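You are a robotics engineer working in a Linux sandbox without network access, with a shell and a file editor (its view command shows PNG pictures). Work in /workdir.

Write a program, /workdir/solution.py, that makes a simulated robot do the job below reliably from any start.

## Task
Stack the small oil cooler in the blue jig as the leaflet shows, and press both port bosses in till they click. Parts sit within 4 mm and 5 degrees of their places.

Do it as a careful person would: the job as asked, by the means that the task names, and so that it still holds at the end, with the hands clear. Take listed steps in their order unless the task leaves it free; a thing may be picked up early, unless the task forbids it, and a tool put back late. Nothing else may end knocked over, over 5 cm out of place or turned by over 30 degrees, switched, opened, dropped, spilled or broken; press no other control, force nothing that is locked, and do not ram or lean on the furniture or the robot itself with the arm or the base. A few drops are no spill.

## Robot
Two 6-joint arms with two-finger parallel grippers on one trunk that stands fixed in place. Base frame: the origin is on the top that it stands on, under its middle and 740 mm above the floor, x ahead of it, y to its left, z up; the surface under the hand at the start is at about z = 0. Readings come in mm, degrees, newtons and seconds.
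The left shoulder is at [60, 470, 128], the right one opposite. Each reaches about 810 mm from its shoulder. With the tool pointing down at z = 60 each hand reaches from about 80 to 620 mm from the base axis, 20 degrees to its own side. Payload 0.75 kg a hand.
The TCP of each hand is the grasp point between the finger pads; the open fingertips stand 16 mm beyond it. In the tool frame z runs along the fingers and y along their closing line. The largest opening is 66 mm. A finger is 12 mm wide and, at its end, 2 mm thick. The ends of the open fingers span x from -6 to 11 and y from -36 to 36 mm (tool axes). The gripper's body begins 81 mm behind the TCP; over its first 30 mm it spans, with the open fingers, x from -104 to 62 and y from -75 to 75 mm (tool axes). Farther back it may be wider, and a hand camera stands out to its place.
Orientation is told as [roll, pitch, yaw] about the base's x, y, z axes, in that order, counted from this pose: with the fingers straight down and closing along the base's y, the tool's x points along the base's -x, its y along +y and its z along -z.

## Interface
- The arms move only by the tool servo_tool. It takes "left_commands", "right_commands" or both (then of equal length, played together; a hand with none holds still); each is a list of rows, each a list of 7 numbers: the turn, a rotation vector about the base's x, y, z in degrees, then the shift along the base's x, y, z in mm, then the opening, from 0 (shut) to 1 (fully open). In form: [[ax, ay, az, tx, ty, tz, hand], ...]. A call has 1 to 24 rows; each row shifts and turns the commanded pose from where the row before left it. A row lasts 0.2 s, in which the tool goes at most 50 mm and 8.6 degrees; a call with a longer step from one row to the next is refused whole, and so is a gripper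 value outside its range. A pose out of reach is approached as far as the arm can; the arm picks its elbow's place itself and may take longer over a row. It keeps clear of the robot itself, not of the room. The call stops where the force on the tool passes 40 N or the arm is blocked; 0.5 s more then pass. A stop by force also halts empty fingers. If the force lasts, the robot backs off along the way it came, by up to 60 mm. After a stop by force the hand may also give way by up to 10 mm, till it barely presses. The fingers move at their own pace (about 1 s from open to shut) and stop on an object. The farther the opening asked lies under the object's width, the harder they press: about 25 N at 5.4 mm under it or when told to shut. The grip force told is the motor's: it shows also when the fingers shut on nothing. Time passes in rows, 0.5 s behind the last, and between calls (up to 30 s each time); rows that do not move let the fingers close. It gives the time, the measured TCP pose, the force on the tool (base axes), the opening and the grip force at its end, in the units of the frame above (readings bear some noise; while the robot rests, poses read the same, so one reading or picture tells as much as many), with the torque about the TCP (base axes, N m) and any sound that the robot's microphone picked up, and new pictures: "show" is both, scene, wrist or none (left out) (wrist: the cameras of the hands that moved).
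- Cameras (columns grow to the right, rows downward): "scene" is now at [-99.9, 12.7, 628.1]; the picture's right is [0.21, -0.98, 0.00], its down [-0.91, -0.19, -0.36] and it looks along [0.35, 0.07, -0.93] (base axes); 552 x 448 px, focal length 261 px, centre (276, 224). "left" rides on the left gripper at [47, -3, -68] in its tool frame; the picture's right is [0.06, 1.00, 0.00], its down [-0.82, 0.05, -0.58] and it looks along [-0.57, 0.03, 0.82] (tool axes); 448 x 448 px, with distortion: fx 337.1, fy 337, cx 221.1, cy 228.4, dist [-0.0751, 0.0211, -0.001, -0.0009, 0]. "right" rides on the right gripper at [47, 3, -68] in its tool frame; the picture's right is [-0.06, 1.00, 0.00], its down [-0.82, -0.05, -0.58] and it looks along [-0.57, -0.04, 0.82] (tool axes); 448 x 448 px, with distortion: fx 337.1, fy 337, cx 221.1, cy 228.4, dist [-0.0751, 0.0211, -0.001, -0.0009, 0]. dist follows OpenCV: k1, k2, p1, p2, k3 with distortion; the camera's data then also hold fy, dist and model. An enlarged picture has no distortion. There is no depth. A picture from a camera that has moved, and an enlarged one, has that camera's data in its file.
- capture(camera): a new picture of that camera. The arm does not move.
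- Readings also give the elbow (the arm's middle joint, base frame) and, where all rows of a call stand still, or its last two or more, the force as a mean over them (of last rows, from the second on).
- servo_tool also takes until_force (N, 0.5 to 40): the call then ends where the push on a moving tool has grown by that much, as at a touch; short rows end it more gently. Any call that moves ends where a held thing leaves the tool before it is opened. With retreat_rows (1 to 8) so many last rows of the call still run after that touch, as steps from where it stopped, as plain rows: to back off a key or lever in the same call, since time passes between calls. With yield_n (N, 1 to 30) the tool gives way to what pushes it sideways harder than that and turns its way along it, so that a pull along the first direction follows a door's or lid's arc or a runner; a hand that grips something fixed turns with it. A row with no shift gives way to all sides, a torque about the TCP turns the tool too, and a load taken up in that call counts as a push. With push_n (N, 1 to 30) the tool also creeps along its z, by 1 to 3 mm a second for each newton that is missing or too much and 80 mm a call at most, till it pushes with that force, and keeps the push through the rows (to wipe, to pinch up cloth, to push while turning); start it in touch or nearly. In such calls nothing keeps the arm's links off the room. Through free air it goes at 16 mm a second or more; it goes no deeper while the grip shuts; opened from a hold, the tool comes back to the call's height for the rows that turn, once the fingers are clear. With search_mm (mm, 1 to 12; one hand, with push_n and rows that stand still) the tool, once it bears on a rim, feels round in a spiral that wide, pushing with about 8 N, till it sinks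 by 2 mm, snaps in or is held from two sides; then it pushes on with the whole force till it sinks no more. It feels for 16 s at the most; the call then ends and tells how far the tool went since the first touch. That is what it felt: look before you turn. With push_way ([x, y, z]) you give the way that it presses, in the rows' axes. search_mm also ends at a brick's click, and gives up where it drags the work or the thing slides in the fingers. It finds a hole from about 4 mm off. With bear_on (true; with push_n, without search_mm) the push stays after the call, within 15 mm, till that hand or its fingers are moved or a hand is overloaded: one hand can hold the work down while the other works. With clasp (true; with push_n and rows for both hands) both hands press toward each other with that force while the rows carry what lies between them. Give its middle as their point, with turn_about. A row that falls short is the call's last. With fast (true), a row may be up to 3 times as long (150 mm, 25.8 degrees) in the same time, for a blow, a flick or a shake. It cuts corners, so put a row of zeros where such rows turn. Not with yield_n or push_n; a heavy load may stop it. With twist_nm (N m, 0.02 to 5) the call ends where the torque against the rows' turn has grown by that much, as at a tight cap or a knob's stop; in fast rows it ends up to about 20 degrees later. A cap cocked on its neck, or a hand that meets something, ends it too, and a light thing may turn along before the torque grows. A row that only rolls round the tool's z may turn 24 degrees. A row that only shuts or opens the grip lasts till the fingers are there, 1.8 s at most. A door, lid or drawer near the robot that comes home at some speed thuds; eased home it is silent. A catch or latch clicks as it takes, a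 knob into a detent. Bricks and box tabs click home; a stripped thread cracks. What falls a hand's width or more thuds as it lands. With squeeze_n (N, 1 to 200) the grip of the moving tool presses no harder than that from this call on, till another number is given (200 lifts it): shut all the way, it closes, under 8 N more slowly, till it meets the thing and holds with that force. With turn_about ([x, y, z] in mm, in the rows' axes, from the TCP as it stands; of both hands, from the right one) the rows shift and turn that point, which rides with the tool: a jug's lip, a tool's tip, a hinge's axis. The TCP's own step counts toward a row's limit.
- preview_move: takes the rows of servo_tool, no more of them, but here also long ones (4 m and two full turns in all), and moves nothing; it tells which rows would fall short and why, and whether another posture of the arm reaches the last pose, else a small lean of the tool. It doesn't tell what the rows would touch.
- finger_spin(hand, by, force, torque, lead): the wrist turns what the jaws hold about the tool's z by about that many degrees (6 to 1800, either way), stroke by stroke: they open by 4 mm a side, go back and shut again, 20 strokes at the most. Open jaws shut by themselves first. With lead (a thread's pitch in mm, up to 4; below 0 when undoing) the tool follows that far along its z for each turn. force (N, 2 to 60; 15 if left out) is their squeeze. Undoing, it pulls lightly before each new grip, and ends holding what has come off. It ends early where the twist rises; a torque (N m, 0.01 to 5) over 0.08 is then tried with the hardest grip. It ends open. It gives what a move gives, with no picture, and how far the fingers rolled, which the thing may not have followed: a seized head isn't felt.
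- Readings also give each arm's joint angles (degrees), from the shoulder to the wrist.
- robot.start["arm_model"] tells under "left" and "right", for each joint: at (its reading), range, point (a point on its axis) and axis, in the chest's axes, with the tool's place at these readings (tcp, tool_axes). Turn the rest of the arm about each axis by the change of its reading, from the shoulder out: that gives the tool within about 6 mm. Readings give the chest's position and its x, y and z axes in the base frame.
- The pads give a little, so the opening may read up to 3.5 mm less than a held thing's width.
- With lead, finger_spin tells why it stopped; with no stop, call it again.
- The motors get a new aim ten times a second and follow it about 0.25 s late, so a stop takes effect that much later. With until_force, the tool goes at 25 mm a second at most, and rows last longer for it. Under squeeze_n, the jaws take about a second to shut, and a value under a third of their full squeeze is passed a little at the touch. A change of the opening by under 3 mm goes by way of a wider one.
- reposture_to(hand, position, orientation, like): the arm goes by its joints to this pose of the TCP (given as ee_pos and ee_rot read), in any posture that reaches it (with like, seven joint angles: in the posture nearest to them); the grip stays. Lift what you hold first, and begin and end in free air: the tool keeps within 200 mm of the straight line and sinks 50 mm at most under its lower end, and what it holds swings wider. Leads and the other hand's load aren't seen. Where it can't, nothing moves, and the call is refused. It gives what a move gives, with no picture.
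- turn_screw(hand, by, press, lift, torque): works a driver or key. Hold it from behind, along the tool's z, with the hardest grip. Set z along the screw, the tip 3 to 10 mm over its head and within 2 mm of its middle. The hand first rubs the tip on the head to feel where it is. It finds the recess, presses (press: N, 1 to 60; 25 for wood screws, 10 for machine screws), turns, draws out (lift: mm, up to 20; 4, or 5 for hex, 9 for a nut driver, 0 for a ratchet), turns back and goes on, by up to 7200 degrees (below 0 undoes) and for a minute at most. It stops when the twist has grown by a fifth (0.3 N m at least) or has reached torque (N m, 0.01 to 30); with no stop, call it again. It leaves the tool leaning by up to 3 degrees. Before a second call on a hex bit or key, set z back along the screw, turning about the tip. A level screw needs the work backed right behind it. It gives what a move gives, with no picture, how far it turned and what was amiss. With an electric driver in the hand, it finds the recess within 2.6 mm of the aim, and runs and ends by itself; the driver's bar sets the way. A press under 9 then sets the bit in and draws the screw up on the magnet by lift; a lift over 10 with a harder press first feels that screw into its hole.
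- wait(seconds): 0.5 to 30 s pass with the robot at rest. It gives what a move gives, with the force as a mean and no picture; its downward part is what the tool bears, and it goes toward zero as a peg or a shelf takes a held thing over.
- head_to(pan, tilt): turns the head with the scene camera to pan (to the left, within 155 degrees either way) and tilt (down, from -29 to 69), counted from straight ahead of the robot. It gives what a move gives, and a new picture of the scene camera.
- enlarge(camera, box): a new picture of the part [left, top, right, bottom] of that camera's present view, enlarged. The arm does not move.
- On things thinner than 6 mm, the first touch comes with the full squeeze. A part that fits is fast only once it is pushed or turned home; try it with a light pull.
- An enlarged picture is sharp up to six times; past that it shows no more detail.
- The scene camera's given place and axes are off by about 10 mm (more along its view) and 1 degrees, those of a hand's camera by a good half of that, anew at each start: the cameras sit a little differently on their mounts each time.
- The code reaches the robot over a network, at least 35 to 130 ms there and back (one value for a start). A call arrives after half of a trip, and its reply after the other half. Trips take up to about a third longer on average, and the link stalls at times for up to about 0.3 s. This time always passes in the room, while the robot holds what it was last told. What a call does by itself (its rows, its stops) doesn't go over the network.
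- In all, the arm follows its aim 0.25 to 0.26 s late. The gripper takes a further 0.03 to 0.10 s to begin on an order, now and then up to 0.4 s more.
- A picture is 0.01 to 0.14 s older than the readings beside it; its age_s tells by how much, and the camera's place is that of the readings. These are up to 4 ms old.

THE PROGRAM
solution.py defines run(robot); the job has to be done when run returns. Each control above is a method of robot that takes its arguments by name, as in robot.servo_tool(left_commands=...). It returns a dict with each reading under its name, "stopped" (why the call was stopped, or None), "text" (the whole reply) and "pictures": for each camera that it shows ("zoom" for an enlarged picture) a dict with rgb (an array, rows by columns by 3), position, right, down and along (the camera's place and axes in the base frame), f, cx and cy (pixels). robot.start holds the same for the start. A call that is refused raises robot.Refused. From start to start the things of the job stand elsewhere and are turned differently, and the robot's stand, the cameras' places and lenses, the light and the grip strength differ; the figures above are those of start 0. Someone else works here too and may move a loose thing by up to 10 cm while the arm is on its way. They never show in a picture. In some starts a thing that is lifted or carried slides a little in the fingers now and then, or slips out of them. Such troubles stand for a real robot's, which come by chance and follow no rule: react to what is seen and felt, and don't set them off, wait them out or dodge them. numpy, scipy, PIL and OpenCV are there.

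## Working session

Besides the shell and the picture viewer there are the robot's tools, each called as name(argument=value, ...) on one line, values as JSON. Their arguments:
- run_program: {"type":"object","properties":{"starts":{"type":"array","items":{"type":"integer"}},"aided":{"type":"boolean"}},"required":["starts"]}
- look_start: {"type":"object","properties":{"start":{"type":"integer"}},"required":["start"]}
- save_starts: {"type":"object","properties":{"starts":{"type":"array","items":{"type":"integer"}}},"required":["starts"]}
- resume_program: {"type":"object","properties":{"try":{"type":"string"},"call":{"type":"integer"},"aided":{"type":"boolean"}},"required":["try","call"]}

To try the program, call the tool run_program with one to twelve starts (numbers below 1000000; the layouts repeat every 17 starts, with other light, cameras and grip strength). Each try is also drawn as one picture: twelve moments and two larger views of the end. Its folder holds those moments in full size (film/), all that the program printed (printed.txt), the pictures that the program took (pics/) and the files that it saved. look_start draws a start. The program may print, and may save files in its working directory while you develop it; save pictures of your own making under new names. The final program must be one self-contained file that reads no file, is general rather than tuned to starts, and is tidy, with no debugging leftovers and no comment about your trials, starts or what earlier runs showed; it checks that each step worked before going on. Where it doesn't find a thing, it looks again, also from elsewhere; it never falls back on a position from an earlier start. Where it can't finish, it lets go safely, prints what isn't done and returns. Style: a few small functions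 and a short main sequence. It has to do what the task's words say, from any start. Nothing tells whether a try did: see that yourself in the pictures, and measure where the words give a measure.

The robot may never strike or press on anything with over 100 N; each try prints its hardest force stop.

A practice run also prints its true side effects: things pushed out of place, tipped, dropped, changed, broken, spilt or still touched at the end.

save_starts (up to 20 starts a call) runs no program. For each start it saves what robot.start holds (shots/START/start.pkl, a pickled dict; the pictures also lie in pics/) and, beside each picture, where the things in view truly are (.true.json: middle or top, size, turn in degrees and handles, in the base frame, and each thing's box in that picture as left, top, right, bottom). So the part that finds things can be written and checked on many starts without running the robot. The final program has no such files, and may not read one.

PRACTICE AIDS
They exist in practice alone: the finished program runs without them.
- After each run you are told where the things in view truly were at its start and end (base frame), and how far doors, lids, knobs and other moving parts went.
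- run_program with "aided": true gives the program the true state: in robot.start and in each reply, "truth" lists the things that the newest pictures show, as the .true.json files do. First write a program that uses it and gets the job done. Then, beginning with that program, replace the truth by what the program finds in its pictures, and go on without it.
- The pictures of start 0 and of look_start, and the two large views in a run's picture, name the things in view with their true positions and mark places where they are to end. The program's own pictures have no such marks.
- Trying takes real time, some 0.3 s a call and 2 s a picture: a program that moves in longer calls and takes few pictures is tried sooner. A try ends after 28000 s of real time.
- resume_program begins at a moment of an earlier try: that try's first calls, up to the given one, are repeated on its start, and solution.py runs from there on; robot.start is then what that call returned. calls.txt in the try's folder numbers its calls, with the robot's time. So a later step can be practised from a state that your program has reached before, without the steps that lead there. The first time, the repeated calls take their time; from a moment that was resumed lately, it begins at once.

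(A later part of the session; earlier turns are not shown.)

View /workdir/tmp/a.png

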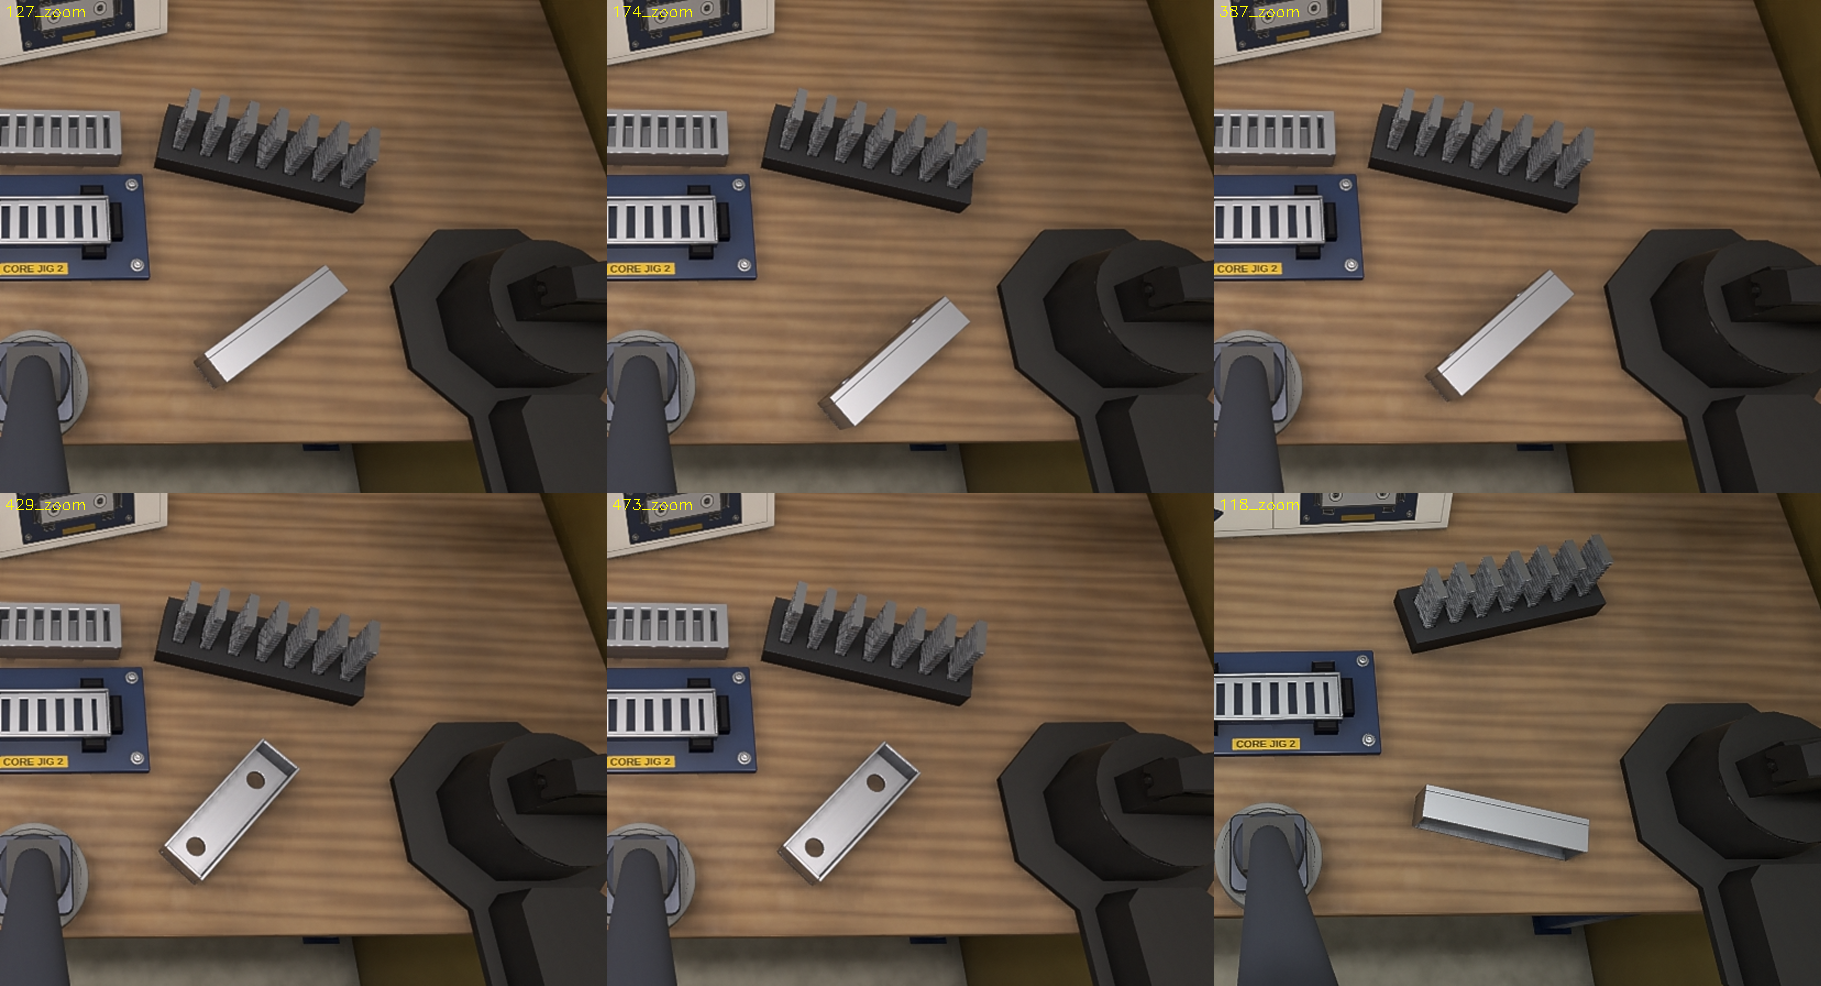

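```bash
cd /workdir && wc -l src/*.py && cat build.py && cat src/c_parts.py
```

```text
   64 src/a_geom.py
  261 src/b_vision.py
  183 src/c_parts.py
  183 src/d_arm.py
   81 src/e_find.py
   98 src/f_hand.py
  147 src/g_bench.py
  186 src/h_plan.py
  272 src/i_act.py
  247 src/j_main.py
   20 src/x_ctl.py
   50 src/x_dbg.py
   26 src/x_exp.py
   10 src/x_res.py
   16 src/x_side.py
 1844 total
import sys,glob
parts=sorted(glob.glob('/workdir/src/[a-w]_*.py'))+[f'/workdir/src/{p}.py' for p in sys.argv[1:]]
open('/workdir/solution.py','w').write(''.join(open(p).read() for p in parts))


# ---------------------------------------------------------------- the parts (origin: middle of the underside, x along the row)

class Shape:
    """A part's length, width and height, its outline, the solids that hide things, and the turns to look for."""

    symmetry = 180      # the least turn about z after which it fits as before

    def __init__(self, size, edges, solids=None, turns=range(0, 180, 3)):
        self.size, self.edges, self.turns = np.array(size, float), np.vstack(edges), turns
        self.solids = solids or [block(HERE, size[0] - 0.4, size[1] - 0.4, 0.2, size[2] - 0.2)]
        self.twins, self.upright = [self], self
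        self.corners = cloud((-0.5, -0.25, 0, 0.25, 0.5), (-0.5, 0, 0.5), (0, 0.5, 1)) * size

    def outline(self, eye):
        """The edges to look for from a point nearby, in the part's own axes."""
        return self.edges

    def sharpen(self, m, view):
        """Betters a fitted pose by what the outline does not tell."""
        return m

    def shows(self, m, view, share):
        """Whether the part is there, given the share of its outline that was found."""
        return share > 0.38


class Fin(Shape):
    """A sheet in sixteen folds; it begins and ends on the side of x that sense names."""

    def __init__(self, sense):
        high, low = np.array([(5 * sense, 18, 80), (-5 * sense, 18, 78.1)])
        cap = [line(a, a * (1, -1, 1), step=2) for a in (high, low)] + [
            line(high * (1, s, 1), low * (1, s, 1), step=1) for s in (-1, 1)]
        super().__init__((10, 36, 80), cap, [block(HERE, 9.6, 35.4, 0.1, 77.9)])
        self.sense = sense

    def outline(self, eye):
        x = 5 * np.sign(eye[0])
        return np.vstack([self.edges] + [line((x, y, 3), (x, y, 77)) for y in (-17.85, 17.85)])

    def sharpen(self, m, view):
        """Swings the strip about its top till its crests lie on the lines in the picture, be they light or dark."""
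        side = np.sign(apply(inv(m), view.camera[:3, 3])[0])
        crests = np.arange(5, 71, 5) + 2.5 * (side != self.sense)
        points = cloud([5 * side], range(-12, 13, 4), (crests + [[0], [-2.5], [2.5]]).ravel())
        angles = np.arange(-4, 4, 0.05)
        swung = [m @ pose(5 * side, 0, 78, ry=angle) @ pose(-5 * side, 0, -78) for angle in angles]
        pixels = view.project(np.array([apply(n, points) for n in swung])).astype("f4")
        light = cv2.remap(view.lab[..., 0] + view.lab[..., 2], pixels, None, cv2.INTER_LINEAR)
        crest, below, above = light.reshape(len(angles), 7, 3, -1).mean(1).transpose(1, 0, 2)
        score = abs(np.tanh((crest - (below + above) / 2) / 20).mean(1))
        return swung[score.argmax()] if score.max() > 0.45 else m

    def shows(self, m, view, share):
        """The folds look mottled from the side, where an empty gap is smooth."""
        side = np.sign(apply(inv(m), view.camera[:3, 3])[1])
        pixels = view.project(apply(m, cloud((-2, 0, 2), [18 * side], np.arange(25, 72, 1.25)))).astype("f4")
        light = cv2.remap(view.lab[..., 0], pixels.reshape(3, -1, 2), None, cv2.INTER_LINEAR)
        return share > 0.82 or np.median(abs(light[:, 2:] - light[:, :-2])) > 5


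class Strip(Shape):
    """A tall, thin part with rounded long edges and bevelled ends."""

    def __init__(self, size, edges, radius, bevel):
        length, width, height = size
        super().__init__(size, edges, [block(HERE, length - 0.5, width - 2 * radius - 0.5, 2.5, height - 2.5),
                                       block(HERE, length - 2 * radius - 0.5, width - 0.5, 2.5, height - 2.5)])
        self.radius, self.bevel = radius, bevel

    def outline(self, eye):
        height, middles = self.size[2], np.r_[self.size[:2] / 2 - self.radius, 0]
        rim = np.vstack([rectangle(0, 0, 0, *self.size[:2], ANY, 2, self.radius), circle(0, 0, 0, self.radius, ANY, 16)[1::2]])
        rim[-8:, :3] += np.sign(rim[-8:, 6:9]) * middles
        facing = np.sum(rim[:, 6:9] * (eye - rim[:, :3]), 1)
        bottom, top, shoulder = rim.copy(), rim.copy(), np.array([0, 0, 2.3 * self.bevel])
        bottom[:, :3] += np.where(facing[:, None] < 0.43 * eye[2], shoulder, -self.bevel * rim[:, 6:9])
        top[:, :3] += (0, 0, height) - np.where(facing[:, None] > 0.43 * (height - eye[2]), shoulder, self.bevel * rim[:, 6:9])
        sides = [line(middle + self.radius * out + (0, 0, 3), middle + self.radius * out + (0, 0, height - 3), out)
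                 for middle in cloud((-1, 1), (-1, 1), [0]) * middles
                 for out in unit(np.cross(eye - middle, [(0, 0, 1), (0, 0, -1)])) if (out * middle >= 0).all()]
        return np.vstack([self.edges, bottom[facing > 0], top, *sides])


class Boss(Shape):
    """A thick ring on a short spigot."""

    symmetry = 20

    def __init__(self):
        super().__init__((26.4, 26.4, 24), [circle(0, 0, 24, 12.8, GREY), circle(0, 0, 24, 6.2, DARK, 16)],
                         [block(pose(rz=turn), 23.5, 9.7, SPIGOT + 0.5, 23.4) for turn in range(0, 180, 45)]
                         + [block(pose(rz=turn), 14.8, 8.5, 0.5, SPIGOT + 1) for turn in range(0, 180, 60)], [0])

    def outline(self, eye):
        shoulder, sides = circle(0, 0, SPIGOT + 0.4, 13.2), unit(np.cross(eye, [(0, 0, 1), (0, 0, -1)]))
        below = eye[2] < 0
        edges = [circle(0, 0, 24, 12.8, n=32), circle(0, 0, 0 if below else 24, 6.2), shoulder[(shoulder[:, 6:9] @ eye > 13) | below]]
        edges += [line(13.2 * out + (0, 0, SPIGOT), 13.2 * out + (0, 0, 24), out) for out in sides]
        if eye[2] < 0.6 * np.hypot(*eye[:2]):
            spigot = circle(0, 0, 0.3, 8.9)
            edges += [line(9.2 * out, 9.2 * out + (0, 0, SPIGOT), out, step=1.5) for out in sides]
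            edges += [spigot[(spigot[:, 6:9] @ eye > 0) | below]]
        return np.vstack(edges)


class Lying(Shape):
    """A tank on its side, with its top, which some marks tell, toward -y."""

    symmetry = 360

    def __init__(self, upright, marks):
        length, width, height = upright.size
        super().__init__((length, height, width), [rectangle(0, 0, width, length, height, GREY, 4), *crate(length, height, width)[1:],
                                                   moved(pose(0, height / 2, width / 2, rx=90), np.vstack(marks))], turns=range(0, 360, 3))
        self.upright = upright


HERE = np.eye(4)
TUBE_SLOTS, PLATE_SLOTS = (-47.5, -28.5, -9.5, 9.5, 28.5, 47.5), (-64.5, 64.5)
FIN_GAPS, PORTS = (-57, -38, -19, 0, 19, 38, 57), (-48, 48)
RACK_TUBES, RACK_PLATES, RACK_FINS = (-75, -45, -15, 15, 45, 75), (-105, 105), (-90, -60, -30, 0, 30, 60, 90)
JIG_FLOOR, RACK_FLOOR, SLOT_DEPTH, HEADER_FLOOR, SPIGOT = 10.0, 6.0, 22.0, 8.0, 6.0
STOPS = [(s * 86.8, 0, 12.5, 40) for s in (-1, 1)] + [(s * 62.5, t * 33.6, 25, 12.5) for s in (-1, 1) for t in (-1, 1)]


def slots(z, tube, width):
    return ([rectangle(x, 0, z, tube, width, DARK, 4) for x in TUBE_SLOTS]
            + [rectangle(x, 0, z, tube - 4, width, DARK, 4) for x in PLATE_SLOTS])


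def crate(length, width, height, cue=ANY):
    return [rectangle(0, 0, height, length, width, cue, 4), rectangle(0, 0, 0, length, width, cue, 6),
            uprights(length, width, 0, height, cue, 6)]


JIG = Shape((240, 120, 24),
            [rectangle(0, 0, 9.5, 239.3, 119.3, GREY, 6), rectangle(0, 0, 1, 239.3, 119.3, DARK, 8),
             rectangle(0, -49, 10.1, 70.5, 12.3, YELLOW)]
            + [rectangle(x, y, z, a, b, DARK, 6) for x, y, a, b in STOPS for z in (10.1, 22.6)],
            [block(HERE, 238.6, 118.6, 1.3, 9)] + [block(pose(x, y), a - 0.3, b - 0.3, 10.2, 22.5) for x, y, a, b in STOPS],
            range(0, 360, 3))
TANK = Shape((160, 54, 30), [rectangle(0, 0, 30, 160, 54, GREY, 4), rectangle(0, 0, 0, 160, 54, ANY, 6),
                             *slots(30, 11.7, 39.5)])
HEADER = Shape((160, 54, 14), [rectangle(0, 0, 14, 160, 54, GREY, 4), rectangle(0, 0, 0, 160, 54, ANY, 6),
                               rectangle(0, 0, 8, 154, 48, LIGHT, 6), *slots(8, 9.4, 37.4)],
               [block(HERE, 159.6, 53.6, 0.2, 7.8)] + [block(pose(0, s * 25.7), 159, 2, 0, 13.7) for s in (-1, 1)]
               + [block(pose(s * 78.7), 2, 53, 0, 13.7) for s in (-1, 1)])
COVER = Shape((153, 47, 32), [rectangle(0, 0, 31.7, 153, 47, GREY, 4), *crate(153, 47, 31.7)[1:],
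                              *[circle(x, 0, 32, 9.6, ANY) for x in PORTS]])
SEATED_COVER = Shape(COVER.size, [line((-74, s * 23.5, 31.7), (74, s * 23.5, 31.7), step=4) for s in (-1, 1)]
                     + [circle(x, 0, 32, 9.6, DARK, 48) for x in PORTS])
LYING = {TANK: Lying(TANK, slots(30, 11.7, 39.5)),
         COVER: Lying(COVER, [line((-76, 23.5, 26), (76, 23.5, 26)), *[circle(x, 0, 32, 9.6) for x in PORTS]])}
BOSS = Boss()
# How a boss can rest, with its ring's middle over the origin: upright, on two rims, on its side, or upside down.
RING = np.array([0, 0, 15.0])
STANCES = UPRIGHT, ON_RIMS, ON_SIDE, UPSIDE_DOWN = [pose(z=z, ry=tilt) @ pose(*-RING)
                                                    for z, tilt in ((15, 0), (16.5, 47), (13.2, 90), (9, 180))]
TUBE = Strip((8, 36, 116), [rectangle(0, y, 116, 4, 6, DARK, 2.5, 0.8) for y in (-11, -3.65, 3.65, 11)], 3, 1)
PLATE = Strip((4, 36, 116), [rectangle(0, 0, 115.3, 4, 36, ANY, 3, 1)], 0.5, 1)
FIN, TURNED_FIN = Fin(1), Fin(-1)
FIN.twins = TURNED_FIN.twins = [FIN, TURNED_FIN]
TUBE_RACK = Shape((250, 70, 26.5), crate(250, 70, 26.5, DARK))
FIN_RACK = Shape((219.5, 69.5, 27), crate(219.5, 69.5, 27, DARK))
STACK = Shape((160, 54, 160), crate(160, 54, 160))
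WALL = Shape((2000, 100, 900), [line((-130, 50, 0), (230, 50, 0), (0, -1, 0), BROWN, 6)])      # its foot on the table
LEAN = pose(rx=-30)
LEAFLET = Shape((426, 160, 261), [moved(pose(y=-80) @ LEAN @ pose(z=151, rx=90), rectangle(0, 0, 0, 426, 302, LIGHT, 6))],
                [block(pose(y=-80) @ LEAN @ pose(y=20.5), 425, 40, 1, 301)], range(-130, -50, 2))


def joined(base, items):
    """A shape with further (shape, pose) standing in it."""
    size = np.r_[base.size[:2], max([base.size[2]] + [m[2, 3] + shape.size[2] for shape, m in items])]
    return Shape(size, [base.edges] + [moved(m, shape.edges) for shape, m in items],
                 base.solids + [s @ inv(m) for shape, m in items for s in shape.solids], base.turns)


def stock(shape, places, z=RACK_FLOOR):
    return [(shape, pose(x, 0, z)) for x in places]
```

```bash
cd /workdir && cat src/i_act.py src/j_main.py
```

```text
# ---------------------------------------------------------------- looking and picking

def park(bench, hand):
    hand.opening = FULL_GAP
    if not hand.parked:
        travel(bench, hand, pose(320, 0.96 * hand.points[0, 1], 260, ry=15) @ DOWN)
    hand.parked = True


def stand_back(bench, hand):
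    """Takes the hand out of the head camera's view of the jig."""
    roll = hand.joints[5]
    joints = hand.joints_for(pose(290, 0.64 * hand.points[0, 1], 275) @ DOWN)
    travel(bench, hand, hand.tool_at(np.r_[joints[:5], roll]))


def tie(hand, thing, share, seen, least):
    """Ties the hand's readings to a thing that its camera has seen at some pose."""
    if share < (0.35 if thing.shape in (JIG, TUBE_RACK, FIN_RACK) or is_tipped(thing.pose) else least):
        raise Trouble(f"the {hand.side} hand does not see the {thing.name} where it was")
    hand.correct(seen, thing.pose)


def sight_in(bench, hand, thing, view, about, spread):
    """Ties the hand more finely to a thing and all in it; spread is how far off the pose about may be."""
    seen, share, _ = bench.fit_group(thing, view, hand.solids() + FEET, about, spread)
    tie(hand, thing, share, seen @ inv(about) @ thing.pose, 0.62)


def look_at(bench, hand, point, yaw, size):
    """Takes the hand to where its camera sees a thing of some size at a point; gives the picture."""
    for turn, pitch, distance in itertools.product((0, 35, -35, 180), (-10, 0, -25, 15, -40), (2.3, 2.9)):
        sight = hand.eye[:3, 3] + (distance + size / 400) * (TIP - hand.eye[:3, 3])
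        tool = pose(*point, rz=yaw + turn) @ pose(ry=-pitch) @ DOWN @ pose(*-sight)
        joints = posture(hand, tool)
        if (joints is not None and clearance(apply(tool, hand.outside()), ROBOT + bench.solids()) > 25
                and reachable(hand, joints, joints, 0)):
            hand.opening = FULL_GAP
            travel(bench, hand, tool)
            return hand.view()
    return None


def visit(bench, hand, thing, yaw):
    """Ties the hand to a thing by a view of the whole of it, unless it has been there before."""
    if hand.work_at(thing):
        return
    shape = bench.outline(thing)
    middle = apply(thing.pose, (0, 0, shape.edges[:, 2].mean()))
    nearer = middle + 0.35 * shape.size[0] * unit((hand.points[0] - middle) * (1, 1, 0))
    view = look_at(bench, hand, middle, yaw, shape.size[0]) or look_at(bench, hand, nearer, yaw, shape.size[0])
    if not view:
        raise Trouble(f"the {hand.side} hand gets no view of the {thing.name}")
    solids = hand.solids() + FEET + bench.solids(thing)
    if is_tipped(thing.pose):
        middle = apply(thing.pose, RING)
        share, m = locate_boss(view, middle, pose(*-middle[:2]) @ thing.pose, solids)
        return tie(hand, thing, share, pose(*apply(m, (0, 0, middle[2])) - middle) @ thing.pose, 0.55)
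    span = 40 if thing in bench.loose else 55
    tie(hand, thing, *locate(shape, thing.pose, [view], span, 8, solids, (8, 3, 3), lifts=(-12, 0, 12)), 0.5)
    if shape is not thing.shape:
        view.camera = hand.tool @ hand.eye
        sight_in(bench, hand, thing, view, raised(thing.pose, shape.size[2]), (4, 4, 5, 2, 2, 1))


def slide_out(bench, thing):
    """The shortest slide that frees a part which lies close in at an arm's base."""
    def cost(shift):
        corners = apply(thing.pose, thing.shape.corners) + shift
        near = np.linalg.norm(corners[:, None, :2] - BASES, axis=2).min()
        return np.linalg.norm(shift) + 5 * max(0, 128 - near) + 5 * max(0, 6 - clearance(corners, bench.solids(thing)))

    if thing.rack or thing.pose[2, 3] > 5:
        return np.zeros(3)
    return min(cloud(range(-48, 49, 8), range(-48, 49, 8), [0]), key=cost)


def pick(bench, way):
    thing, hand, base = way.thing, way.hand, way.thing.rack or way.thing
    thing.tried.append(way)
    hand.opening = FULL_GAP
    visit(bench, hand, base, yaw_of(thing.pose))
    tool, slide, slant = thing.pose @ way.grasp @ leaning(way.lean), slide_out(bench, thing), not thing.rack
    top = level(thing.pose, apply(thing.pose, thing.shape.corners)[:, 2].max())
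    far, middling, near = (backed(tool, top[2, 3] - apply(tool, TIP)[2] + gap, slant) for gap in (45, 18, 6))
    travel(bench, hand, far)
    hand.move(middling)
    view = hand.view(apply(top, cloud((-35, 35), (-35, 35), [0])) if thing.shape is BOSS else None)
    sight_in(bench, hand, base, view, top, (5, 5, 4, 1, 1, 2))
    hand.opening = opening_for(thing.shape)
    hand.move(near, 60)
    hand.settle(near, TIP, (1.5, 1.5, 4, 1, 1, 1))
    hand.approach(tool, 60)
    hand.settle(tool, TIP, (1, 1, 1.2, 0.8, 0.8, 0.8))
    hand.grip(0)
    dbg(hand, 'gripped')
    if not hand.grips(thing):
        raise Trouble(f"the fingers missed the {thing.name}")
    before, lift = thing.pose, lift_for(thing)
    hand.thing, thing.home = thing, (thing.rack, thing.local if thing.rack else pose(*slide) @ before)
    hand.hold = inv(hand.tool @ leaning(-way.lean)) @ before
    thing.lay(None)
    if slide.any():
        hand.move(pose(*slide[:2], 2) @ hand.tool, 40, free=False)
    track = hand.straight(raised(hand.tool, 28), 50)
    hand.follow(track + hand.straight(backed(hand.tool, lift, slant), 150, track[-1]))
    dbg(hand, 'lifted')
    see_held(bench, hand, close_view(hand), (2, 1, 2, 1, 2.5, 1))


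# ---------------------------------------------------------------- placing

SLIPS = (2, 1, 2.3, 1, 5, 9), (4, 1, 5, 1, 3, 3)        # how far a part may turn, or slide, in the fingers
NUDGES = np.array(2 * [(0, 0), (0, 0), (-0.7, -0.8), (0.7, 0.8), (-0.7, 0.8), (0.7, -0.8)])     # the aim's offset at each try
SKID = np.array([0.8, 0])       # how far the soft arm gives, away from its camera, as a boss touches down


def see_held(bench, hand, view, *spreads):
    """Measures how the part sits in the fingers, by wider searches where the first fits badly; gives the covariance."""
    thing, pads = hand.thing, pose(*apply(inv(hand.hold), PAD))
    guess, eye, solids = hand.load @ pads, apply(inv(hand.load), view.camera[:3, 3]), hand.solids() + bench.solids()
    best, doubt = 0.35, covariance(spreads[0])
    for spread, shape in itertools.product(spreads, thing.shape.twins):
        if best < 0.75:
            m, share, left = fit(moved(inv(pads), shape.outline(eye)), guess, view, solids, [s @ pads for s in shape.solids], spread)
            if share > best + 0.06:
                best, doubt, thing.shape = share, left, shape
                hand.hold = inv(hand.tool) @ shape.sharpen(m @ inv(pads), view)
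    lever = np.eye(6)
    lever[:3, 3:] = np.cross(np.eye(3), pads[:3, 3]) * DEG
    return lever @ doubt @ lever.T


def close_view(hand):
    """The hand's picture, enlarged to the held part and what is next to it."""
    shape = hand.thing.shape
    return hand.view(apply(hand.load, shape.corners + (24, 10, 0) * np.sign(shape.corners)))


def measure(bench, hand, spread, slips=()):
    """Finds where the held part is over its place, by the hand's camera and, where it can tell, by the head's."""
    view, small = hand.view(), hand.thing.shape in (FIN, TURNED_FIN, BOSS)
    steady = (1.5, 0.5, 1.5, 0.5, 3, 0.5) if slips and hand.thing.shape is BOSS else (1, 0.5, 1, 0.5, 1, 0.5)
    doubt = see_held(bench, hand, close_view(hand) if small else view, steady, *slips)
    shape, load = hand.thing.shape, hand.load
    seen, share, rest = bench.fit_group(bench.cover if shape is BOSS else hand.place, view,
                                        hand.solids() + [s @ inv(load) for s in shape.solids], load, spread)
    if share > 0.35:
        hand.correct(seen, load)
    if small or hand.place is not bench.jig:
        return
    doubt += (rest if share > 0.35 else covariance(spread)) + covariance((0.4, 0.4, 0.4, 0.2, 0.2, 0.2))
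    load, view = hand.load, bench.zoom_on(shape, hand.load, 25 if shape is COVER else 15)
    seen, share, _ = fit(shape.outline(apply(inv(load), view.camera[:3, 3])), load, view,
                         hand.solids(True) + bench.solids(), shape.solids, doubt)
    if share > 0.45:
        hand.correct(load, seen)
    if shape is COVER:
        blocking = hand.solids(True) + [s @ inv(hand.load) for s in shape.solids]
        seen, share, _ = bench.fit_group(bench.header, view, blocking, bench.header.pose, (2, 1, 0.1, 0.1, 0.1, 0.4))
        if share > 0.5:
            bench.header.lay(seen, bench.jig)


def align(bench, hand, goal):
    """Brings the held part to the pose that goal gives, measuring anew till it is seen there."""
    allowed = np.array((1, 1, 2, 0.9, 0.9, 1.2))
    for _ in range(4):
        hand.settle(goal() @ inv(hand.hold), hand.hold[:3, 3], 0.75 * allowed)
        measure(bench, hand, (1.2, 1.2, 1, 0.4, 0.4, 0.4))
        dbg(hand, 'hover', goal())
        if abs(offset(hand.load, goal()) / allowed).max() < 1:
            break


def lower(hand, seat, height, speed=25):
    """Lowers the held part to a height over its seat; gives the height that it has got to."""
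    hand.approach(raised(seat, height) @ inv(hand.hold), speed, free=False)
    dbg(hand, f'lowered {height}', seat)
    return (hand.load - seat)[2, 3]


def enter(hand, seat, entry, nudge):
    """Feeds the part into its seat by stages; tells whether it got home."""
    if lower(hand, seat @ pose(*nudge), entry - 14) > entry - min(6, entry / 2):
        return False
    if not isinstance(hand.thing.shape, Fin):
        return lower(hand, seat @ pose(*nudge), -2, 40) < 8
    if lower(hand, seat, 20, 50) > 35:
        return False
    # From here the fingers may hug the fin's neighbours, so it is not drawn out again; let go, it slides home.
    hand.settle(raised(seat, 20) @ inv(hand.hold), hand.hold[:3, 3] + (0, 0, -40), (0.7, 1.2, 4, 1, 1, 2))
    lower(hand, seat, -2, 40)
    return True


def press_in(hand, seat):
    """Feels lightly for a boss's port, and presses it home once it has entered; tells whether it was heard to snap."""
    entered = SPIGOT - 0.7
    if any(lower(hand, seat @ pose(-back), 2.5) < entered for back in (0, 1.2, 2.4)):
        seat = seat @ pose(apply(inv(seat), hand.load[:3, 3])[0].clip(-1.2, 0))
        for height in (0, -5, -9, -13):
            if "snap" in hand.sounds or lower(hand, seat, height) > entered:
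                break
    return "snap" in hand.sounds


def let_go(hand, m, rack, clear):
    """Leaves the held part at a pose, and draws the fingers up to a height."""
    hand.grip(opening_for(hand.thing.shape))
    hand.thing.lay(m, rack)
    hand.thing = None
    if not rack:
        hand.move(hand.tool @ pose(z=-20), 40, free=False)
    hand.move(raised(hand.tool, clear - apply(hand.tool, TIP)[2]), 80)


def place(bench, hand, step, turn, height):
    """Carries the held part to a height over its seat, sets it in, and lets go."""
    thing, base = hand.thing, step.support.rack or step.support

    def seat(above=0.0, nudge=(0, 0)):
        return step.support.pose @ step.seat @ pose(rz=turn) @ pose(*nudge, above)

    hand.work_at(base)
    hand.sounds = ""
    over = seat(height - seat()[2, 3])
    travel(bench, hand, over @ inv(hand.hold))
    dbg(hand, 'over', over)
    see_held(bench, hand, close_view(hand), (1, 0.5, 1, 0.5, 1, 0.5), *SLIPS)
    hand.settle(over @ inv(hand.hold), hand.hold[:3, 3], (2.5, 2.5, 4, 2, 2, 2))
    # A boss would hide its port, so it first hovers beside it.
    aside = 22 * (thing.shape is BOSS) * unit(-hand.tool[:3, 0] * (1, 1, 0))
    for attempt, nudge in enumerate(NUDGES - SKID * (thing.shape is BOSS)):
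        hand.move(pose(*aside) @ seat(step.entry + 14) @ inv(hand.hold))
        measure(bench, hand, (4, 4, 3, 1.2, 1.2, 1.5), SLIPS if attempt else ())
        dbg(hand, 'first', seat(step.entry + 14))
        hand.move(seat(step.entry + 4, nudge) @ inv(hand.hold), 60)
        align(bench, hand, lambda: seat(step.entry + 4, nudge))
        if not hand.grips(thing):
            raise Trouble(f"the {thing.name} has left the fingers")
        if press_in(hand, seat(0, nudge)) if thing.shape is BOSS else enter(hand, seat(), step.entry, nudge):
            return let_go(hand, seat(), base, seat(max(thing.shape.size[2], step.entry) + 20)[2, 3])
    raise Trouble(f"the {thing.name} does not go in")


def set_down(bench, hand, m):
    """Stands the held part on the table, feeling for it."""
    travel(bench, hand, raised(m, 60) @ inv(hand.hold))
    lower(hand, m, 14, 80)
    hand.settle(raised(m, 14) @ inv(hand.hold), hand.hold[:3, 3], (3, 3, 2, 1, 1, 3))
    for height in range(10, -15, -2):
        if lower(hand, m, height) > height + 2.5 or hand.reply[hand.side + "_wrist_force"][2] > 9:
            break
    let_go(hand, pose(*(hand.load - m)[:2, 3]) @ m, None, hand.thing.shape.size[2] + 50)


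def check(bench, hand, thing):
    """Makes sure that the part has stayed in its seat, and takes note of how a broad one lies."""
    stand_back(bench, hand)
    seat, seen = thing.pose, bench.shows(thing)
    if seen is None:
        park(bench, hand)
        seen = bench.shows(thing)
    if seen is None:
        thing.lay(None)
        raise Trouble(f"the {thing.name} is not in its place")
    note(thing.name, 'placed', 1, twist(inv(seat) @ seen))
    if thing.shape in (TANK, HEADER, COVER):
        thing.lay(level(seen, seat[2, 3]), bench.jig)


# ---------------------------------------------------------------- the job

# Parts to take one from, the thing that carries its seat, the seat on that, and the height of the seat's mouth.
Step = namedtuple("Step", "things support seat entry")
TRIES = 5


def steps(bench):
    """The leaflet's steps. Tubes go in from the right and fins from the left, away from the hand that brings them."""
    yield Step([bench.tank], bench.jig, pose(z=JIG_FLOOR), 16)
    left = np.sign(bench.tank.pose[1, 0])
    for things, places in ((bench.tubes, TUBE_SLOTS), (bench.plates, PLATE_SLOTS)):
        for x in places:
            yield Step(things, bench.tank, pose(left * x, 0, 30 - SLOT_DEPTH), SLOT_DEPTH)
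    for x in FIN_GAPS:
        yield Step(bench.fins, bench.tank, pose(-left * x, 0, 30), 94)
    yield Step([bench.header], bench.tank, pose(z=110), 14)
    yield Step([bench.cover], bench.header, pose(z=HEADER_FLOOR), 6)
    bench.cover.shape = SEATED_COVER
    for x in PORTS:
        yield Step(bench.bosses, bench.cover, pose(x, 0, 32 - SPIGOT), SPIGOT)


def make_room(bench, hands, hand):
    for other in hands:
        if other is not hand:
            park(bench, other)


def free_spots(bench, thing, stances, served):
    """Poses of a part in the clear and in one of some stances, the nearest first, at which served gives a way for it."""
    old, obstacles = thing.pose, ROBOT + bench.solids(thing)
    shifts = sorted(cloud(range(-20, 361, 25), range(-350, 351, 25), [0]),
                    key=lambda p: np.linalg.norm(p - old[:3, 3]) + 3 * max(0, 240 - np.linalg.norm(p[:2] - BASES, axis=1).min()))
    shifts = [p for p in shifts if clearance(apply(stances[0], thing.shape.corners) + p, obstacles) > 35]
    for shift, stance in itertools.product(shifts[:40:2], stances):
        thing.lay(pose(*shift) @ stance)
        good = served()
        thing.lay(old)
        if good:
            yield pose(*shift) @ stance


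def move_aside(bench, hands, thing, served, stances=None):
    """Moves a part to a spot where it can be taken, by default upright; tells whether there was a way."""
    stances = stances or [pose(rz=yaw_of(thing.pose))]
    for spot in itertools.islice(free_spots(bench, thing, stances, served), 3 + 3 * len(stances)):
        way = choose(bench, hands, [thing], spot, 0)
        if way:
            note('== aside', way.hand.side, thing.name, way.pitch, apply(way.grasp, PAD), way.lean, twist(thing.pose), twist(spot))
            make_room(bench, hands, way.hand)
            pick(bench, way)
            set_down(bench, way.hand, spot @ pose(rz=way.turn))
            thing.tried.clear()
            for hand in hands:
                hand.fixes.pop(thing, None)
            return True
    return False


def bring_out(bench, hands, thing, served):
    """Stands a part where served gives a way for it; a tipped boss may first need room, or to be laid on its side."""
    def can_turn_to(*stances):
        return lambda: any(choose(bench, hands, [thing], pose(*thing.pose[:2, 3]) @ stance, 0) for stance in stances)

    sides = [pose(rz=turn) @ ON_SIDE for turn in range(0, 360, 45)]
    for _ in range(3):
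        if move_aside(bench, hands, thing, served) or not is_tipped(thing.pose):
            return
        if not (move_aside(bench, hands, thing, can_turn_to(UPRIGHT), sides)
                or move_aside(bench, hands, thing, can_turn_to(*sides), [UPSIDE_DOWN])):
            return


def fit_in(bench, hands, step):
    """Does one step of the leaflet."""
    things = sorted([t for t in step.things if t.rack is not bench.jig], key=lambda t: t.pose[1, 3])
    things = things[::max(1, len(things) - 1)]

    def plan():
        return choose(bench, hands, things, step.support.pose @ step.seat, step.entry)

    way = plan()
    if not way and not things[0].rack:
        bring_out(bench, hands, things[0], plan)
        way = plan()
    if not way:
        raise Trouble(f"no hand can take the {things[0].name} to its place")
    note('==', way.thing.name, way.hand.side, float(way.pitch), apply(way.grasp, PAD), *way[4:])
    make_room(bench, hands, way.hand)
    pick(bench, way)
    place(bench, way.hand, step, way.turn, way.height)
    check(bench, way.hand, way.thing)


def way_when_stacked(bench, hands, boss):
    """Whether a boss would get to the ports once the stack stands."""
    later = copy.copy(bench)
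    later.things = [bench.jig, bench.wall, bench.leaflet, *bench.racks, *bench.bosses, Thing("stack", STACK, HERE, bench.jig)]
    return all(choose(later, hands, [boss], bench.jig.pose @ pose(x, 0, 160.1), SPIGOT) for x in PORTS)


def free_boss(bench, hands, boss):
    """Moves a boss away from where the stack would shut it in."""
    if not way_when_stacked(bench, hands, boss):
        bring_out(bench, hands, boss, lambda: way_when_stacked(bench, hands, boss))


def put_back(bench, hand):
    """Returns the held part to where it was taken from."""
    rack, m = hand.thing.home
    if rack:
        place(bench, hand, Step([], rack, m, rack.shape.size[2] - RACK_FLOOR), 0, 145)
    else:
        hand.work_at(hand.thing)
        set_down(bench, hand, m)


def free_hands(bench, hands):
    """Lifts the hands out of the work, puts back what they hold, and parks them."""
    for hand in hands:
        if hand.parked:
            continue
        if "out of reach" in hand.reply["text"]:
            back_off(hand)
        if not (hand.thing and hand.grips(hand.thing)):
            hand.thing = None
            hand.grip(FULL_GAP)
        lowest = apply(hand.tool, hand.outside())[:, 2].min()
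        for rise in np.linspace(max(150 - lowest, 30), 0, 6):
            if posture(hand, raised(hand.tool, rise)) is not None:
                hand.move(raised(hand.tool, rise), 80, free=False)
                break
        if hand.thing:
            put_back(bench, hand)
        park(bench, hand)


def search(bench, hands, missing):
    """Looks with the hands' cameras for things that the head camera did not find, first where they were last."""
    spots = [t.spot * (1, 1, 0) for t in missing if t.spot.any()] + list(cloud((40, 190, 330), (-320, -110, 110, 320), [0]))
    while missing and spots:
        spots.sort(key=lambda spot: -np.linalg.norm(spot - missing[0].spot))
        spot = spots.pop()
        hand = hands[int(spot[1] < 0)]
        make_room(bench, hands, hand)
        hand.work_at(bench.jig)
        view = look_at(bench, hand, spot, np.degrees(np.arctan2(*(spot - hand.points[0])[1::-1])), 200)
        if view:
            bench.find(missing, [view], hand.solids())
            for boss in [thing for thing in missing if thing.shape is BOSS]:
                bench.find_stance(boss, view, hand.solids())
            missing = [thing for thing in missing if thing.local is None]
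    if missing:
        raise Trouble(f"the {missing[0].name} is nowhere to be seen")


def stand_up(bench, hands, tank):
    """Looks for a tank that lies on its side, and tilts it till it tips back onto its base."""
    shape = tank.shape = LYING[tank.shape]
    if not bench.find([tank], bench.overview()):
        view = bench.zoom_on(shape, tank.pose)
        tank.lay(max((tank.pose @ pose(rz=turn) for turn in (0, 180)),
                     key=lambda m: fit(shape.edges, m, view, bench.solids(tank), shape.solids, (2, 2, 2, 0.5, 0.5, 1))[1]))
        tilted = [pose(rz=yaw_of(tank.pose) + turn) @ pose(rx=-52) @ pose(y=-shape.size[1] / 2) for turn in range(0, 360, 45)]
        move_aside(bench, hands, tank, lambda: True, tilted)
        free_hands(bench, hands)
    tank.shape = shape.upright
    bench.find([tank], bench.overview())


def recover(bench, hands):
    """Frees the hands after a mishap, and looks anew for the parts."""
    free_hands(bench, hands)
    if bench.jig.local is None:
        return
    loose = [t for t in bench.loose if not t.rack]
    for hand, thing in itertools.product(hands, loose):
        hand.fixes.pop(thing, None)
        thing.shape = thing.shape.upright
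    bench.find(loose, bench.overview())
    for boss in [thing for thing in loose if thing.shape is BOSS]:
        bench.find_stance(boss, bench.zoom(boss.spot + cloud((-110, 110), (-110, 110), [0])))
    for tank in [thing for thing in loose if thing.shape in LYING and thing.local is None]:
        stand_up(bench, hands, tank)
    search(bench, hands, [thing for thing in loose if thing.local is None])
    note('recovered', [twist(t.pose)[[0, 1, 5]] for t in loose])
    for thing in [t for t in bench.things if t.local is None and t.home[0]]:
        thing.rack, thing.local = thing.home
        if bench.shows(thing) is None:
            thing.lay(None)
            raise Trouble(f"the {thing.name} has fallen")


def persist(bench, hands, action, *what):
    """Does something, and after a mishap sorts things out and tries again."""
    for attempt in range(TRIES):
        try:
            if attempt:
                recover(bench, hands)
            return action(bench, hands, *what)
        except (Trouble, bench.robot.Refused) as trouble:
            note('!! trouble', trouble)
            if attempt == TRIES - 1:
                raise


def get_bearings(bench, hands):
    """Finds everything on the table, and ties both hands to the empty jig."""
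    for hand in hands:
        park(bench, hand)
        note(hand.find_fingers())
    missing = bench.survey()
    note('missing', [t.name for t in missing])
    note(*[f"{t.name}{twist(t.pose)[[0, 1, 5]].round()}" for t in bench.known() if not t.rack])
    for hand in hands:
        visit(bench, hand, bench.jig, 90 * -np.sign(hand.points[0, 1]))
        park(bench, hand)
    search(bench, hands, [thing for thing in missing if thing is not bench.leaflet])


def assemble(bench, hands):
    persist(bench, hands, get_bearings)
    for boss in bench.bosses:
        persist(bench, hands, free_boss, boss)
    for i, step in enumerate(steps(bench)):
        checkpoint(bench, hands, i)
        persist(bench, hands, fit_in, step)
    print("The cooler is stacked, and both bosses have clicked in.")
    note('ALL DONE')


def run(robot):
    bench = Bench(robot)
    hands = [Hand(robot, side, bench.wall) for side in ("left", "right")]
    try:
        assemble(bench, hands)
    except (Trouble, robot.Refused) as trouble:
        left = [t.name for t in bench.loose + bench.tubes + bench.plates + bench.fins if t.rack is not bench.jig]
        print(f"Not finished: {trouble}. Not in place: {', '.join(left)}.")
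    try:
        free_hands(bench, hands)
    except (Trouble, robot.Refused) as trouble:
        print(f"The hands are not parked: {trouble}.")
    bench.overview()
```

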